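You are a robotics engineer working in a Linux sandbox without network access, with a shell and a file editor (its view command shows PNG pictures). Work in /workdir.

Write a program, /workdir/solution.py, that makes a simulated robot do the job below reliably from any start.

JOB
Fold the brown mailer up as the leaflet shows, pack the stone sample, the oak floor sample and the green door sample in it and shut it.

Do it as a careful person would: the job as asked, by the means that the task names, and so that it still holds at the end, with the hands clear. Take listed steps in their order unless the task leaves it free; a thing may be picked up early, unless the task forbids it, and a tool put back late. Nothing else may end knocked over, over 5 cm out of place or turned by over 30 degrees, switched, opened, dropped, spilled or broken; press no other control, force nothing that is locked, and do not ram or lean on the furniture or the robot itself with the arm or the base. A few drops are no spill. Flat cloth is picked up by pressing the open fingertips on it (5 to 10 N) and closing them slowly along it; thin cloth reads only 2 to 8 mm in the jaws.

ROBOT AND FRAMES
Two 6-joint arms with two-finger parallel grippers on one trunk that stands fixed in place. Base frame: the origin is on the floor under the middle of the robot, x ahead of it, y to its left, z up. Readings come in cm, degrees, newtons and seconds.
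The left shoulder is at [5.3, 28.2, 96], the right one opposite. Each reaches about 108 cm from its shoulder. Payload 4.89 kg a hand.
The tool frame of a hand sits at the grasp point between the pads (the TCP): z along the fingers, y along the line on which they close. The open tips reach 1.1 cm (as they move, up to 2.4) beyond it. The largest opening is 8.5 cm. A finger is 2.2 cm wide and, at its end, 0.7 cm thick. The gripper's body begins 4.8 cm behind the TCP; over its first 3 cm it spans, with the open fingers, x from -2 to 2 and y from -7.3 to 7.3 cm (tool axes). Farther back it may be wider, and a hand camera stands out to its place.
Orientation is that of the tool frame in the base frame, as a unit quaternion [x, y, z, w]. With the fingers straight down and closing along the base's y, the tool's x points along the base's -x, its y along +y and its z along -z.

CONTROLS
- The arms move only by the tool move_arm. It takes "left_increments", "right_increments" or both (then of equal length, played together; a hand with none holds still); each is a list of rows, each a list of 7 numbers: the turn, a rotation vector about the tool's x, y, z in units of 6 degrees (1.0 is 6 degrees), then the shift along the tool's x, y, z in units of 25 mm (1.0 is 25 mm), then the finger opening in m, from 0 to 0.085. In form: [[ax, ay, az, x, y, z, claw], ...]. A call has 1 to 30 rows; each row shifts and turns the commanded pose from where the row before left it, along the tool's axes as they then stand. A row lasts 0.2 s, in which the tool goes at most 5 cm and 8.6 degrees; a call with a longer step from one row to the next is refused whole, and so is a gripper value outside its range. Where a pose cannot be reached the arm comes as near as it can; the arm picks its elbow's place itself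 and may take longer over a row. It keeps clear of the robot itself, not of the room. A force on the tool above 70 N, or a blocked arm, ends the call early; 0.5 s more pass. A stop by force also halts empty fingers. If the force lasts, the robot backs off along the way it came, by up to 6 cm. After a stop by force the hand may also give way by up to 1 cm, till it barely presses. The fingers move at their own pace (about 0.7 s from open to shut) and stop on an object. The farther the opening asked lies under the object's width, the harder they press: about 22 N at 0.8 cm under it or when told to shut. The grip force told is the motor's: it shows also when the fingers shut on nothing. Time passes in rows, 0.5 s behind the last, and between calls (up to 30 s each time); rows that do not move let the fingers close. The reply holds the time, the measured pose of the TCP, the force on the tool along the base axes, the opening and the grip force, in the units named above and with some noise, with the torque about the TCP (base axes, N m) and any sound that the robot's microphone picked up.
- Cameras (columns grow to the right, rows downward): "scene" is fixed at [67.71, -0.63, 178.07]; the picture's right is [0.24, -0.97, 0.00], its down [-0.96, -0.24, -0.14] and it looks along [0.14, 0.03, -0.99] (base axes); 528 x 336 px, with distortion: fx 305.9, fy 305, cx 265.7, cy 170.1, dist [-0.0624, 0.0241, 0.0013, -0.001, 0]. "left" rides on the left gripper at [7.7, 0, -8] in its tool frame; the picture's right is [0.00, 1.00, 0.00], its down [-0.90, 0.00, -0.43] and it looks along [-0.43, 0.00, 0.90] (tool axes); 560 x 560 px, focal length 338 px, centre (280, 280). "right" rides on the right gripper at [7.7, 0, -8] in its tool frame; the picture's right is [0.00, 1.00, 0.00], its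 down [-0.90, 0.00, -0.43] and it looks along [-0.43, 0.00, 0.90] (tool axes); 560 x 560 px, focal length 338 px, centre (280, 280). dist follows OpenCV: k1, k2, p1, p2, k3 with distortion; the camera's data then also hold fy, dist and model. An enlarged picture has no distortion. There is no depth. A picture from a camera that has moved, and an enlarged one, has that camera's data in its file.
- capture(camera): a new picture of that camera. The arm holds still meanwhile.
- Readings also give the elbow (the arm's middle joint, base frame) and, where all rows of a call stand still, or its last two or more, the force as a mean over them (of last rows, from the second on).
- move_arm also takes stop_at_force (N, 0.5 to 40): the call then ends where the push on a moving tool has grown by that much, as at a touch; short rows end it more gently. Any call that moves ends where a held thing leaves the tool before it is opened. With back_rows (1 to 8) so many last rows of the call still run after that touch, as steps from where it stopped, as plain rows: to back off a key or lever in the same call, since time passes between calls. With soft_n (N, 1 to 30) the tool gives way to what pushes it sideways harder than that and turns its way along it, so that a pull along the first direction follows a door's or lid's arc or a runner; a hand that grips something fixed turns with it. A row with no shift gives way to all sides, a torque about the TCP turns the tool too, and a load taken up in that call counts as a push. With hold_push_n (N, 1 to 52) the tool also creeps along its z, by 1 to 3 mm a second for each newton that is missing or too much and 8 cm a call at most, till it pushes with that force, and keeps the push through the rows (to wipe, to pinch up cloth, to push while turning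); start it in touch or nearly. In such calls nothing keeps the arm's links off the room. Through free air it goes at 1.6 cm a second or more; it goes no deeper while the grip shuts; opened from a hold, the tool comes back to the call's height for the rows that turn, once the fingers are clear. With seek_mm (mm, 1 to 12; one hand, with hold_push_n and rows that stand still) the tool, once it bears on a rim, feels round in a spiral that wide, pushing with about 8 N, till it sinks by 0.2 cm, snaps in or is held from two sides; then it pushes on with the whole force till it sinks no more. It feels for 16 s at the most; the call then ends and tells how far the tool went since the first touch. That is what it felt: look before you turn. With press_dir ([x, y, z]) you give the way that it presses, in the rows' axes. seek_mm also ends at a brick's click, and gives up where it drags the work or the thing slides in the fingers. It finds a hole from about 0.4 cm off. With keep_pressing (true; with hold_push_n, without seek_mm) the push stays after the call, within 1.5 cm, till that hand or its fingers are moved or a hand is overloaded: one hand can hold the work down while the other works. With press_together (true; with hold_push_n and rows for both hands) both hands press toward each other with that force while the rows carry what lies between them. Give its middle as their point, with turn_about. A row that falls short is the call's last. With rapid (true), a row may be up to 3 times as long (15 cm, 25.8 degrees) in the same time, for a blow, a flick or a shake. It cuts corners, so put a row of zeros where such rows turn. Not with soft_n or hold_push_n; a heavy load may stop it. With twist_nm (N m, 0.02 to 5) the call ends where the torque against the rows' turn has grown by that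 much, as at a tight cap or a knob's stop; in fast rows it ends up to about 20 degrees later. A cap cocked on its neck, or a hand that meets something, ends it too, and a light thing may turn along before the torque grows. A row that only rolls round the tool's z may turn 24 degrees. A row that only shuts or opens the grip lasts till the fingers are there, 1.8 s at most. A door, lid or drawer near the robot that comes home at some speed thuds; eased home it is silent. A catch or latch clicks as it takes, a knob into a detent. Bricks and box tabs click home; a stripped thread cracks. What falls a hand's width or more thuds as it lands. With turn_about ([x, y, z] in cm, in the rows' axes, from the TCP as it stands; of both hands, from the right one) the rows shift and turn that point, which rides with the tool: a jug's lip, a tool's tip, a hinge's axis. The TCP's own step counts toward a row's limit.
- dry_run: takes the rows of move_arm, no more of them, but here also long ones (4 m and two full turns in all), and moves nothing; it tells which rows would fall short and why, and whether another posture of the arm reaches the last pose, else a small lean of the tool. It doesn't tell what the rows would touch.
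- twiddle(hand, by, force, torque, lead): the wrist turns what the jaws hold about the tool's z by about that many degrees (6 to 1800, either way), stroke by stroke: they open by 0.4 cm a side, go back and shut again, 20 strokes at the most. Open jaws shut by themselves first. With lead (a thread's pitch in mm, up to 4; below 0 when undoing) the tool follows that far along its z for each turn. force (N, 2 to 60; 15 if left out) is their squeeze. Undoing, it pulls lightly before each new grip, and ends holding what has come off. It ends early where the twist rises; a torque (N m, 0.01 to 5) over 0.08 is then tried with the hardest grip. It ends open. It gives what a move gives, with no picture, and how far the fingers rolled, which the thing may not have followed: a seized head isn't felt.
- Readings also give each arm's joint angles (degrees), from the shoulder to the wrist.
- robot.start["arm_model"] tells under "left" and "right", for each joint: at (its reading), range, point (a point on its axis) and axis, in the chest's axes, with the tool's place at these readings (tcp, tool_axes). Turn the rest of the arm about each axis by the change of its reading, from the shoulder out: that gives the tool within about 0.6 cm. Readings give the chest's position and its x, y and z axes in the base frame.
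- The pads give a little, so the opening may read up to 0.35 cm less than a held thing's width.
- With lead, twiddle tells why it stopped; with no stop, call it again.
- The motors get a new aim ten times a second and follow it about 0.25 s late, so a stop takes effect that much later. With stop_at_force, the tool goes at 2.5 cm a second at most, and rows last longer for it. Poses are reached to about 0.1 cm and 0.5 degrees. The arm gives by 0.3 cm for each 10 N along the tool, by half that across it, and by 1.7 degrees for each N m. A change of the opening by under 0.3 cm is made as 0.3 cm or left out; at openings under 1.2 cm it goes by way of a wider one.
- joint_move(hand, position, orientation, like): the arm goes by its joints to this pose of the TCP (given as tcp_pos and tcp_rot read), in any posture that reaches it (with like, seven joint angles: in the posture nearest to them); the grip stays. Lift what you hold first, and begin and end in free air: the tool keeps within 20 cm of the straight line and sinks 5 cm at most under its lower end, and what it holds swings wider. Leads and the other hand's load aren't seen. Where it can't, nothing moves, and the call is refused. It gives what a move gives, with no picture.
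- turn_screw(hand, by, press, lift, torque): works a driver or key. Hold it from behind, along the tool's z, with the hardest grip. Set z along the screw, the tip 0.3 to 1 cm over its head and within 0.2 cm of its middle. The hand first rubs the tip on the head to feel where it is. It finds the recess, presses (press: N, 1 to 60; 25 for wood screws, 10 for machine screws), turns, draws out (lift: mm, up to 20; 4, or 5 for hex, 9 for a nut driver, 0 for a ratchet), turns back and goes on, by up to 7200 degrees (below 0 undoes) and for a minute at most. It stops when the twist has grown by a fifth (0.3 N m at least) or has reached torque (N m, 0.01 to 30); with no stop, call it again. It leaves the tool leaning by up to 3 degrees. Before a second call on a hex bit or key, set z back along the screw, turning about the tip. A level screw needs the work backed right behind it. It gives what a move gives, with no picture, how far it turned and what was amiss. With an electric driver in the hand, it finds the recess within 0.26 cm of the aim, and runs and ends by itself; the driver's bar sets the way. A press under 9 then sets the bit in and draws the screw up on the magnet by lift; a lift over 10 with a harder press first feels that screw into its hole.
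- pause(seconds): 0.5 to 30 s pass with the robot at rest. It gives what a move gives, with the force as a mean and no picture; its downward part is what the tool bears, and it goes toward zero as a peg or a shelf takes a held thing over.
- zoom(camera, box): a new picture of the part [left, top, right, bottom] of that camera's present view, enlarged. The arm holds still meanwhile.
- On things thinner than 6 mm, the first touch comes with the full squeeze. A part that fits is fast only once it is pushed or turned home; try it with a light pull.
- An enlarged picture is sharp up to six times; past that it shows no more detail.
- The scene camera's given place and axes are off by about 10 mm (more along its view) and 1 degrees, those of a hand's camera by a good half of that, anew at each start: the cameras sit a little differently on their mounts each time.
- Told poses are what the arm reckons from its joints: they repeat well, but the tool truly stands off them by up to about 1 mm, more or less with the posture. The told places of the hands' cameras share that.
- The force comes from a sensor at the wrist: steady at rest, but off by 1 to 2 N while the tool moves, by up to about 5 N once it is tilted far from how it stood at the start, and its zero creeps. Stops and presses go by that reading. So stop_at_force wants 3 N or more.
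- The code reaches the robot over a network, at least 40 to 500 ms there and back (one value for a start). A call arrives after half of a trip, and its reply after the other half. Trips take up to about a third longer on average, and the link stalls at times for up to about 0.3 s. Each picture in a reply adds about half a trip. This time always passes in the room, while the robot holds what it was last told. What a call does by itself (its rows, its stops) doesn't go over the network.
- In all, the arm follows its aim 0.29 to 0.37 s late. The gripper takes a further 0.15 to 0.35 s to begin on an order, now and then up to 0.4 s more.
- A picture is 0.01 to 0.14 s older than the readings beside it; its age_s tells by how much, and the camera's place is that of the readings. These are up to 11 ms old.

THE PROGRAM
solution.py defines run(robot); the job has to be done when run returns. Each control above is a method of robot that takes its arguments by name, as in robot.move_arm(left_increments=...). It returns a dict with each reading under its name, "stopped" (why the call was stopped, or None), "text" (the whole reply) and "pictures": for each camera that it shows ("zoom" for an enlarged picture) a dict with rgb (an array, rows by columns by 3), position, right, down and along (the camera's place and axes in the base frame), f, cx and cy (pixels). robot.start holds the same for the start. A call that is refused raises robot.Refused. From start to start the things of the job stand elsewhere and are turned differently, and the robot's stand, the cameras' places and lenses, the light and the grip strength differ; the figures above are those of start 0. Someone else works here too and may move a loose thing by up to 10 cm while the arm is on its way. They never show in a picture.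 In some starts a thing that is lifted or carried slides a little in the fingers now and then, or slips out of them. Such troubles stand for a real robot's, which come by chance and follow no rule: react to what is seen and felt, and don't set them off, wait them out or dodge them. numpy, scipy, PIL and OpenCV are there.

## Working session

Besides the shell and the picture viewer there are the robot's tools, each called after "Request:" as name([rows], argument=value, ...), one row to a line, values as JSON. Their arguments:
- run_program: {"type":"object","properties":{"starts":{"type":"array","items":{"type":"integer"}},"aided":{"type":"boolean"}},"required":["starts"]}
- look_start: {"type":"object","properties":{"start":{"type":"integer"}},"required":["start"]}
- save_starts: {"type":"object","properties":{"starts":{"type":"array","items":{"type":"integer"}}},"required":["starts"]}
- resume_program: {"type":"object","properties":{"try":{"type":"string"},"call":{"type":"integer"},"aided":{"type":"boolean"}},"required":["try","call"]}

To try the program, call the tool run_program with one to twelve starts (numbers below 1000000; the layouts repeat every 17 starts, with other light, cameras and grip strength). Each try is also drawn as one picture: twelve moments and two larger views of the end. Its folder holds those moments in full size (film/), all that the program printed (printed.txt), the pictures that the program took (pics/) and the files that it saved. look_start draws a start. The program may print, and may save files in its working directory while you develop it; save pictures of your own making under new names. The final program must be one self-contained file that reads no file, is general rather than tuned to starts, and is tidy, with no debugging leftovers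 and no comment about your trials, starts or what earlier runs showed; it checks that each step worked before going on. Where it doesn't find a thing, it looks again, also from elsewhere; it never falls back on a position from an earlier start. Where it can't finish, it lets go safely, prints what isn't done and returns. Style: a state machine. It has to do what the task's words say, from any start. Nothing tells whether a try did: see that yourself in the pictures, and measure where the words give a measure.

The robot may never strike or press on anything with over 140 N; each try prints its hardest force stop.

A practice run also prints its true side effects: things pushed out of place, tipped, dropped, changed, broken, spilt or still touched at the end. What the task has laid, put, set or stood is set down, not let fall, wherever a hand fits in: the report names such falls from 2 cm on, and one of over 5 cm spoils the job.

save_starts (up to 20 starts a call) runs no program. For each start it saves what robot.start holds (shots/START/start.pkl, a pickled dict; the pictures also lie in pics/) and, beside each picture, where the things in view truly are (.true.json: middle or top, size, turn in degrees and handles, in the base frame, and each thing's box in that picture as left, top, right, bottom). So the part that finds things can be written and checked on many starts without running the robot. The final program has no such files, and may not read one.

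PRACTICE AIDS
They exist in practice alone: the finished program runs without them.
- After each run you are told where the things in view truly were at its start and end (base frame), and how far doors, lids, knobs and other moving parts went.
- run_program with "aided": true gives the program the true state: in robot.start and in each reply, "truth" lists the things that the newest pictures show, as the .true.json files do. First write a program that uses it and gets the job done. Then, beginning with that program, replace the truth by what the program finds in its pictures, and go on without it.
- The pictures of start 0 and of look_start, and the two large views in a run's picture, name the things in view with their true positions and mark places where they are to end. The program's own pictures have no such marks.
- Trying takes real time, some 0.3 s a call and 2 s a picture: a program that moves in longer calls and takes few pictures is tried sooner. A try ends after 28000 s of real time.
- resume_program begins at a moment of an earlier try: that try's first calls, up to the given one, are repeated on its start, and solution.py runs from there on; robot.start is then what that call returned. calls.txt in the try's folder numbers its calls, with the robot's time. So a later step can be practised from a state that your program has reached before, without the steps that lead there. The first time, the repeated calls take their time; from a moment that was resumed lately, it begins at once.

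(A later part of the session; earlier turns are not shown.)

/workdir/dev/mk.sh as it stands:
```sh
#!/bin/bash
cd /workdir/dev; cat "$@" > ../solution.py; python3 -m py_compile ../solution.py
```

```bash
cd /workdir; ls; wc -l src/*; cat src/mk.sh; cat src/p1_core.py src/p2_model.py
```

```text
__pycache__
dev
pics
runs
shots
solution.py
src
start0
  101 src/d_log.py
   10 src/mk.sh
  253 src/p1_core.py
   85 src/p2_model.py
  344 src/p3_vision.py
  129 src/p4_poses.py
  580 src/p5_job.py
 1502 total
#!/bin/bash
# mk.sh            clean build
# mk.sh dev [statefile|-] [STOP_AT] [extra.py]
cd /workdir/src; cat p?_*.py > ../solution.py
if [ "$1" = dev ]; then cat d_log.py >> ../solution.py
  if [ -n "$2" ] && [ "$2" != - ]; then echo "RESUME='$(cat /workdir/runs/$2)'" >> ../solution.py; fi
  if [ -n "$3" ] && [ "$3" != - ]; then echo "STOP_AT='$3'" >> ../solution.py; fi
  if [ -n "$4" ]; then cat "$4" >> ../solution.py; fi
fi
python3 -m py_compile ../solution.py; python3 -m pyflakes ../solution.py 2>/dev/null | head
"""Folds a mailer from its flat blank, packs three samples in it and shuts it.

Lengths are in cm, angles in degrees and forces in newtons. The mailer's own frame lies under the
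middle of its base, with x along the front wall, y toward the lid and z up. `side` is +1 for the
mailer's right and -1 for its left.
"""
from collections import Counter, namedtuple
from contextlib import suppress

import cv2
import numpy as np
from scipy.spatial.transform import Rotation

X, Y, Z = np.eye(3)
SIDES = {1: 'right', -1: 'left'}
HANDS = ('left', 'right')


class Trouble(Exception):
    """A step did not go as planned."""


# ---------------------------------------------------------------------------------------- geometry

def sin(angle):
    return np.sin(np.radians(angle))


def cos(angle):
    return np.cos(np.radians(angle))


def wrap(angle, period=360):
    return (angle + period / 2) % period - period / 2


def unit(vector):
    return np.asarray(vector, float) / np.linalg.norm(vector)


def heading(azimuth):
    return np.array([cos(azimuth), sin(azimuth), 0.0])


def rotation(axis, angle):
    cross = np.array([[0, -axis[2], axis[1]], [axis[2], 0, -axis[0]], [-axis[1], axis[0], 0]])
    return np.eye(3) + sin(angle) * cross + (1 - cos(angle)) * cross @ cross


def leaning(lean, azimuth):
    """Finger and camera directions of a hand whose wrist leans toward the azimuth."""
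    out = heading(azimuth)
    return -sin(lean) * out - cos(lean) * Z, cos(lean) * out - sin(lean) * Z


PAD_WIDTH, PAD_THICKNESS = 2.2, 0.75


def tip_reach(opening):
    """How far the fingertips stand beyond the TCP."""
    return np.sqrt(5.75 ** 2 - (opening / 2 - 0.57) ** 2) - 3.41


class Pose(namedtuple('Pose', 'point axes opening')):
    """Place of the TCP, axes of the tool and opening of the jaws."""

    def moved(self, shift):
        return self._replace(point=self.point + shift)

    def raised(self, height):
        return self.moved(height * Z)

    def backed(self, distance):
        return self.moved(-distance * self.axes[:, 2])

    def opened(self, opening):
        return self._replace(opening=opening)

    def turned(self, centre, axis, angle):
        turn = rotation(axis, angle)
        return Pose(centre + turn @ (self.point - centre), turn @ self.axes, self.opening)

    def carried(self, start, end):
        """The pose that stands to the second frame as this one does to the first."""
        return Pose(end.point(start.local(self.point)), end.axes @ start.axes.T @ self.axes, self.opening)


class Frame:
    """An upright frame on the table."""

    def __init__(self, origin, yaw):
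        self.origin, self.yaw = np.array(origin, float), wrap(yaw)
        self.axes = rotation(Z, yaw)

    def point(self, local):
        return self.origin + np.asarray(local, float) @ self.axes.T

    def local(self, point):
        return (point - self.origin) @ self.axes

    def toward(self, other, share):
        return Frame(self.origin + share * (other.origin - self.origin),
                     self.yaw + share * wrap(other.yaw - self.yaw))

    def near(self, other, distance, turn):
        return (np.linalg.norm(self.origin - other.origin) < distance
                and abs(wrap(self.yaw - other.yaw)) < turn)

    def rectangle(self, near, far, right, left):
        return self.point([[near, right, 0], [far, right, 0], [far, left, 0], [near, left, 0]])

    def hand(self, tip, along, camera, opening=0.0):
        """The pose with the middle of the fingertips at `tip`."""
        z = unit(along)
        y = unit(np.cross(z, camera))
        axes = self.axes @ np.column_stack([np.cross(y, z), y, z])
        return Pose(self.point(tip) - tip_reach(opening) * axes[:, 2], axes, opening)

    def finger(self, contact, normal, along, camera):
        """The pose in which the shut fingers touch a face with that normal at `contact`."""
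        y = unit(np.cross(along, camera))
        x = np.cross(y, along)
        corner = sum(half * np.clip(axis @ normal / 0.15, -1, 1) * axis
                     for axis, half in ((x, PAD_WIDTH / 2), (y, PAD_THICKNESS)))
        return self.hand(contact + corner, along, camera)


# -------------------------------------------------------------------------------------------- arms

class Arms:
    """Moves both hands along lists of poses and keeps the newest readings."""

    GIVE = np.array([0.015, 0.015, 0.03])

    def __init__(self, robot):
        self.robot, self.reading = robot, robot.start
        self.aim = {hand: self.pose(hand) for hand in HANDS}
        self.clicks = 0

    def pose(self, hand):
        return Pose(np.array(self.reading[hand + '_tcp_pos'], float),
                    Rotation.from_quat(self.reading[hand + '_tcp_rot']).as_matrix(),
                    float(np.clip(self.width(hand), 0, 8.5)))

    def tip(self, hand):
        pose = self.pose(hand)
        return pose.point + tip_reach(pose.opening) * pose.axes[:, 2]

    def width(self, hand):
        return self.reading[hand + '_gripper_width']

    def force(self, hand):
        return np.array(self.reading[hand + '_wrist_force'], float)

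    def call(self, control, **arguments):
        try:
            self.reading = getattr(self.robot, control)(**arguments)
        except self.robot.Refused as refusal:
            raise Trouble(f'a move was refused ({refusal})') from None
        self.clicks += str(self.reading.get('heard')).count('click')

    def wait(self, seconds):
        self.call('pause', seconds=seconds)

    def resync(self, hand):
        """Works out where a hand is aimed from where it is and how far its load bends it."""
        pose = self.pose(hand)
        give = pose.axes @ (self.GIVE * (self.force(hand) @ pose.axes))
        self.aim[hand] = Pose(pose.point - give, pose.axes, self.aim[hand].opening)

    @staticmethod
    def row(start, end):
        turn = Rotation.from_matrix(start.axes.T @ end.axes).as_rotvec(degrees=True)
        shift = (end.point - start.point) @ start.axes
        return [float(value) for value in (*turn / 6, *shift / 2.5, end.opening / 100)]

    def spread(self, ways, step, turn):
        """Cuts the ways into equally many poses that lie at most a step and a turn apart."""
        length = max(len(way) for way in ways.values())
        tracks = {hand: [self.aim[hand]] for hand in ways}
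        for index in range(length):
            legs, count = {}, 1
            for hand, way in ways.items():
                start, end = tracks[hand][-1], way[min(index, len(way) - 1)]
                twist = Rotation.from_matrix(start.axes.T @ end.axes).as_rotvec()
                legs[hand] = start, end, twist
                count = max(count, np.linalg.norm(end.point - start.point) / step,
                            np.degrees(np.linalg.norm(twist)) / turn)
            count = int(np.ceil(count - 1e-6))
            for hand, (start, end, twist) in legs.items():
                for share in np.arange(1, count + 1) / count:
                    tracks[hand].append(Pose(
                        start.point + share * (end.point - start.point),
                        start.axes @ Rotation.from_rotvec(share * twist).as_matrix(), end.opening))
        return tracks

    def move(self, ways, step=4.0, turn=8.0, loaded=False, touch=False, **options):
        """Takes each hand along its way. With `touch`, a stop by force is expected and returned."""
        for hand in ways:
            if not loaded and np.linalg.norm(self.force(hand)) < 3.5:
                self.aim[hand] = self.pose(hand).opened(self.aim[hand].opening)
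        tracks = self.spread(ways, step, turn)
        count = len(next(iter(tracks.values()))) - 1
        for first in range(0, count, 30):
            last = min(count, first + 30)
            rows = {hand + '_increments': [self.row(*track[i:i + 2]) for i in range(first, last)]
                    for hand, track in tracks.items()}
            self.call('move_arm', **rows, **options)
            self.aim.update({hand: track[last] for hand, track in tracks.items()})
            stopped = self.reading['stopped']
            if stopped:
                for hand in HANDS:
                    self.resync(hand)
                if touch and 'left the' not in stopped:
                    return True
                raise Trouble(stopped.split(';')[0])
            self.confirm_arrival(tracks, loaded, 'hold_push_n' in options)
        return False

    def confirm_arrival(self, hands, loaded, creeping):
        late = [hand for hand in hands if not creeping
                and np.linalg.norm(self.pose(hand).point - self.aim[hand].point)
                > (3.5 if loaded else 1.5) + np.linalg.norm(self.force(hand)) / 20]
        late += [key for key, told in self.reading.items() if 'out of reach' in key and told]
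        if late or creeping:
            for hand in hands:
                self.resync(hand)
        if late:
            raise Trouble(f'a hand fell short ({late[0]})')

    def feel(self, ways, **options):
        """A slow move for the last stretch toward things, which ends at any unforeseen contact."""
        self.move(ways, stop_at_force=14, **options)

    def grip(self, hand, opening, rows=1):
        self.move({hand: [self.aim[hand].opened(opening)] * rows}, loaded=True)

    def pressing(self, hands, force):
        """The options of a move that presses straight down; several hands must point down."""
        if len(hands) > 1:
            return {'hold_push_n': force}
        return {'hold_push_n': force, 'press_dir': (-Z @ self.aim[hands[0]].axes).tolist()}

    def press(self, hands, force, rows=3, keep=True):
        self.move({hand: [self.aim[hand]] * rows for hand in hands}, loaded=True, keep_pressing=keep,
                  **self.pressing(hands, force))

    def lift_off(self, hands, height):
        self.move({hand: [self.aim[hand].raised(height)] for hand in hands}, loaded=True)

    def reaches(self, hand, pose):
        reply = self.robot.dry_run(**{hand + '_increments': [self.row(self.aim[hand], pose)]})
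        return 'every row is in reach' in reply['text']


# ------------------------------------------------------------------------------------- the things

CARD = 0.3
BASE_X, BASE_Y, WALL = 9.82, 6.15, 6.31
LID_X, LID_LENGTH = 8.72, 11.97
BLANK_MIDDLE = np.array([0.0, 6.0, 0.0])
SAMPLES = {'stone sample': (7.5, 5.0, 1.8), 'oak floor sample': (9.0, 5.0, 1.6),
           'green door sample': (8.0, 5.0, 1.6)}

Panel = namedtuple('Panel', 'parent crease axis outline')


def cut_blank():
    """The panels of the flat blank, each with the crease by which it hangs on its parent."""
    def panel(parent, crease, axis, outline, mirror=(1, 1)):
        points = np.array(outline) * mirror
        return Panel(parent, np.array([*crease, CARD / 2]), axis,
                     np.column_stack([points, np.full(len(points), CARD / 2)]))

    def both_halves(half):
        return half + [(-x, y) for x, y in reversed(half)]

    def strip(near, far, half_near, half_far):
        return [(near, -half_near), (far, -half_far), (far, half_far), (near, half_near)]

    ear = [(9.5, 6.35), (14.7, 6.35), (15.1, 6.75), (15.1, 10.6), (13.1, 11.9), (9.5, 12.2)]
    wing = [(8.72, 12.7), (10, 12.95), (11.3, 13.85), (12.7, 15.45), (13.97, 17.95), (13.97, 21.75),
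            (8.72, 23.55)]
    panels = {
        'base': panel(None, (0, 0), X, both_halves([(9.82, -6.15), (9.82, 6.15)])),
        'front wall': panel('base', (0, -6.15), -X, both_halves([(9.5, -6.15), (9.5, -12.4)])),
        'back wall': panel('base', (0, 6.15), X, both_halves([(9.5, 6.15), (9.5, 12.46)])),
        'lid': panel('back wall', (0, 12.46), X, both_halves([(8.72, 12.46), (8.72, 24.43)])),
        'tuck flap': panel('lid', (0, 24.43), X,
                           both_halves([(8.2, 24.43), (8.2, 28.3), (7.6, 29.6), (6.4, 30.1)])),
    }
    for side, name in SIDES.items():
        for part, parent, x, outline, end in (
                ('back ear', 'back wall', 9.5, ear, 1),
                ('front ear', 'front wall', 9.5, ear, -1),
                ('lid wing', 'lid', 8.72, wing, 1),
                ('outer wall', 'base', 9.82, strip(9.82, 16.13, 6.2, 6.2), 1),
                ('wall top', f'{name} outer wall', 16.13, strip(16.13, 16.8, 6.2, 6.2), 1),
                ('inner wall', f'{name} wall top', 16.8, strip(16.8, 22.8, 5.85, 5.55), 1)):
            panels[f'{name} {part}'] = panel(parent, (side * x, 0), -side * Y, outline, (side, end))
    return panels


PANELS = cut_blank()


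def both(part, angle):
    return {f'{name} {part}': angle for name in SIDES.values()}


def side_wall_folds(side, outer, top, inner):
    return {f'{SIDES[side]} {part}': angle
            for part, angle in (('outer wall', outer), ('wall top', top), ('inner wall', inner))}


def ear_folds(side, back, front):
    return {f'{SIDES[side]} back ear': back, f'{SIDES[side]} front ear': front}


LID_FLAPS = {'tuck flap': 0, **both('lid wing', 0)}
LIFTED = {'back wall': 64}
CREASED = {'back wall': 88, 'lid': -17, **both('back ear', -43), **LID_FLAPS}


def placements(frame, folds):
    """Turn and shift that take each panel from the flat blank to its place in the room."""
    placed = {None: (frame.axes, frame.origin)}
    for name, panel in PANELS.items():
        turn, shift = placed[panel.parent]
        fold = rotation(panel.axis, folds.get(name, 0))
        placed[name] = turn @ fold, turn @ (panel.crease - fold @ panel.crease) + shift
    del placed[None]
    return placed


def outlines(frame, folds):
    return [PANELS[name].outline @ turn.T + shift
            for name, (turn, shift) in placements(frame, folds).items()]
```

```bash
cd /workdir; cat src/p4_poses.py
```

```text
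# ------------------------------------------------------------------------- where the hands must be

def mirrored(side, azimuth):
    return azimuth if side > 0 else 180 - azimuth


def peek(frame, azimuth, distance, height, lean):
    """A hand that stands off toward the azimuth and turns its camera on the frame's origin."""
    return frame.hand(distance * heading(azimuth) + height * Z, *leaning(lean, azimuth))


def upright(frame, tip, camera=-Y, opening=0.0):
    return frame.hand(tip, -Z, camera, opening)


def over_sample(place, height, opening=0.0):
    """Jaws across a sample's width, with their tips at that height when they touch its sides."""
    return upright(place, height * Z, -X, 5).opened(opening)


def hold_base(box, height):
    return box.hand([1, -4.5, height], *leaning(36, -90))


def behind_back_wall(box, angle, x, radius, lean, azimuth, gap=0.0):
    """A finger on the outer face of the back wall, or of what lies in line with it."""
    along, normal = np.array([0, cos(angle), sin(angle)]), np.array([0, sin(angle), -cos(angle)])
    contact = np.array([x, BASE_Y, CARD / 2]) + radius * along + (CARD / 2 + gap) * normal
    return box.finger(contact, normal, *leaning(lean, azimuth))


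def under_wing(box, angle, gap=0.0):
    return behind_back_wall(box, angle, 11.7, 13.3, 60, 55, gap)


def raising_back_wall(box, angle):
    return behind_back_wall(box, angle, np.interp(angle, [60, 110], [7.9, 2.5]),
                            np.interp(angle, [90, 130], [4.5, 5.2]),
                            np.interp(angle, [50, 100, 136], [68, 55, 42]), 62)


def creasing_back_wall(box, angle):
    return behind_back_wall(box, angle, 1.5, 5.4, np.interp(angle, [130, 160], [50, 36]), 80)


def pinch_front_wall(box, x, angle, slant=0, lift=0.0):
    """Jaws across the front wall, which stands at the angle; the wrist slants along the wall."""
    along = np.array([0, -cos(angle), sin(angle)])
    return box.hand(np.array([x, -BASE_Y, CARD / 2 + lift]) + 2.8 * along,
                    -(cos(slant) * along + sin(slant) * X), np.sign(x) * X)


def hold_front_wall(box, side, angle=90):
    """The hold that leaves the given side free for the other hand."""
    return pinch_front_wall(box, -6.0 * side, angle, lift=0.05)


def on_ear(box, side, end, angle, gap=0.0):
    """A finger on the outer face of an ear; `end` is +1 at the back wall and -1 at the front."""
    along = np.array([side * cos(angle), -end * sin(angle), 0])
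    normal = np.array([side * sin(angle), end * cos(angle), 0])
    root = np.array([9.5 * side, BASE_Y + 0.2, 2.3] if end > 0 else [9.5 * side, -BASE_Y, 2.6])
    contact = root + 4.2 * along + (CARD / 2 + gap) * normal
    if end < 0:
        return box.finger(contact, normal, leaning(10, mirrored(side, 0))[0], -Y)
    lean = np.interp(angle, [-45, 0, 60, 170], [49, 38, 30, 24])
    azimuth = np.interp(angle, [-45, 0, 60, 120, 170], [25, 5, -15, -45, -70])
    return box.finger(contact, normal, *leaning(lean, mirrored(side, azimuth)))


def beside(box, side, x, z, lean, opening):
    """Jaws that open across a side wall, with the back of the inner fingertip at x and z."""
    half = opening / 2 + PAD_THICKNESS
    return box.hand([side * (x + half * cos(lean)), 0, z - half * sin(lean)],
                    leaning(lean, mirrored(side, 0))[0], -Y, opening)


def under_side_flap(box, side, angle, opening=0.0):
    return beside(box, side, BASE_X + 11 * cos(angle) + CARD / 2 * sin(angle),
                  CARD / 2 + 11 * sin(angle) - CARD / 2 * cos(angle),
                  np.interp(angle, [30, 80], [40, 0]), opening)


def rolling_inner_wall(box, side, angle):
    return beside(box, side, BASE_X - 0.67 * sin(angle / 2) - 4.2 * sin(angle) + CARD / 2 * cos(angle),
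                  WALL + CARD / 2 + 0.67 * cos(angle / 2) + 4.2 * cos(angle) + CARD / 2 * sin(angle), 0, 5)


LID_HINGE = np.array([0, BASE_Y, WALL + CARD / 2])
LID_OPEN, WING_GRIP, WING_SLANT = 108, 7.4, 25


def lid_axes(rise):
    """Directions from the hinge along the lid and out of its inner face; it is shut at rise 0."""
    return np.array([0, -cos(rise), sin(rise)]), np.array([0, -sin(rise), -cos(rise)])


def pinch_wing(box, side, angle):
    along, inward = lid_axes(LID_OPEN)
    out = side * cos(angle) * X + sin(angle) * inward
    return box.hand(LID_HINGE + WING_GRIP * along + side * LID_X * X + 2.2 * out,
                    -(cos(WING_SLANT) * out + sin(WING_SLANT) * along), -along)


def fork_lid(box, side, depth, opening, behind, rise=LID_OPEN):
    """Jaws astride the lid's side edge, `depth` past it, with the rear pad `behind` the lid."""
    along, inward = lid_axes(rise)
    tip = (LID_HINGE + WING_GRIP * along + side * (LID_X - depth) * X
           + (opening / 2 - behind - CARD / 2) * inward)
    return box.hand(tip, -(side * cos(WING_SLANT) * X + sin(WING_SLANT) * along), -along, opening)


def hold_lid(box, side, rise=LID_OPEN):
    return fork_lid(box, side, 3, 2 * CARD, 0, rise).opened(0)


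def on_tuck(box, rise, angle, radius, gap=0.0):
    along, inward = lid_axes(rise)
    normal = sin(angle) * along - cos(angle) * inward
    contact = (LID_HINGE + LID_LENGTH * along + radius * (cos(angle) * along + sin(angle) * inward)
               - 2 * X + (CARD / 2 + gap) * normal)
    return box.finger(contact, normal, *leaning(np.interp(angle, [0, 100], [0, 30]), -90))


def on_lid(box, rise, gap=0.0):
    along, inward = lid_axes(rise)
    return box.finger(LID_HINGE + 10 * along - (CARD / 2 + gap) * inward, -inward, *leaning(20, -90))
```

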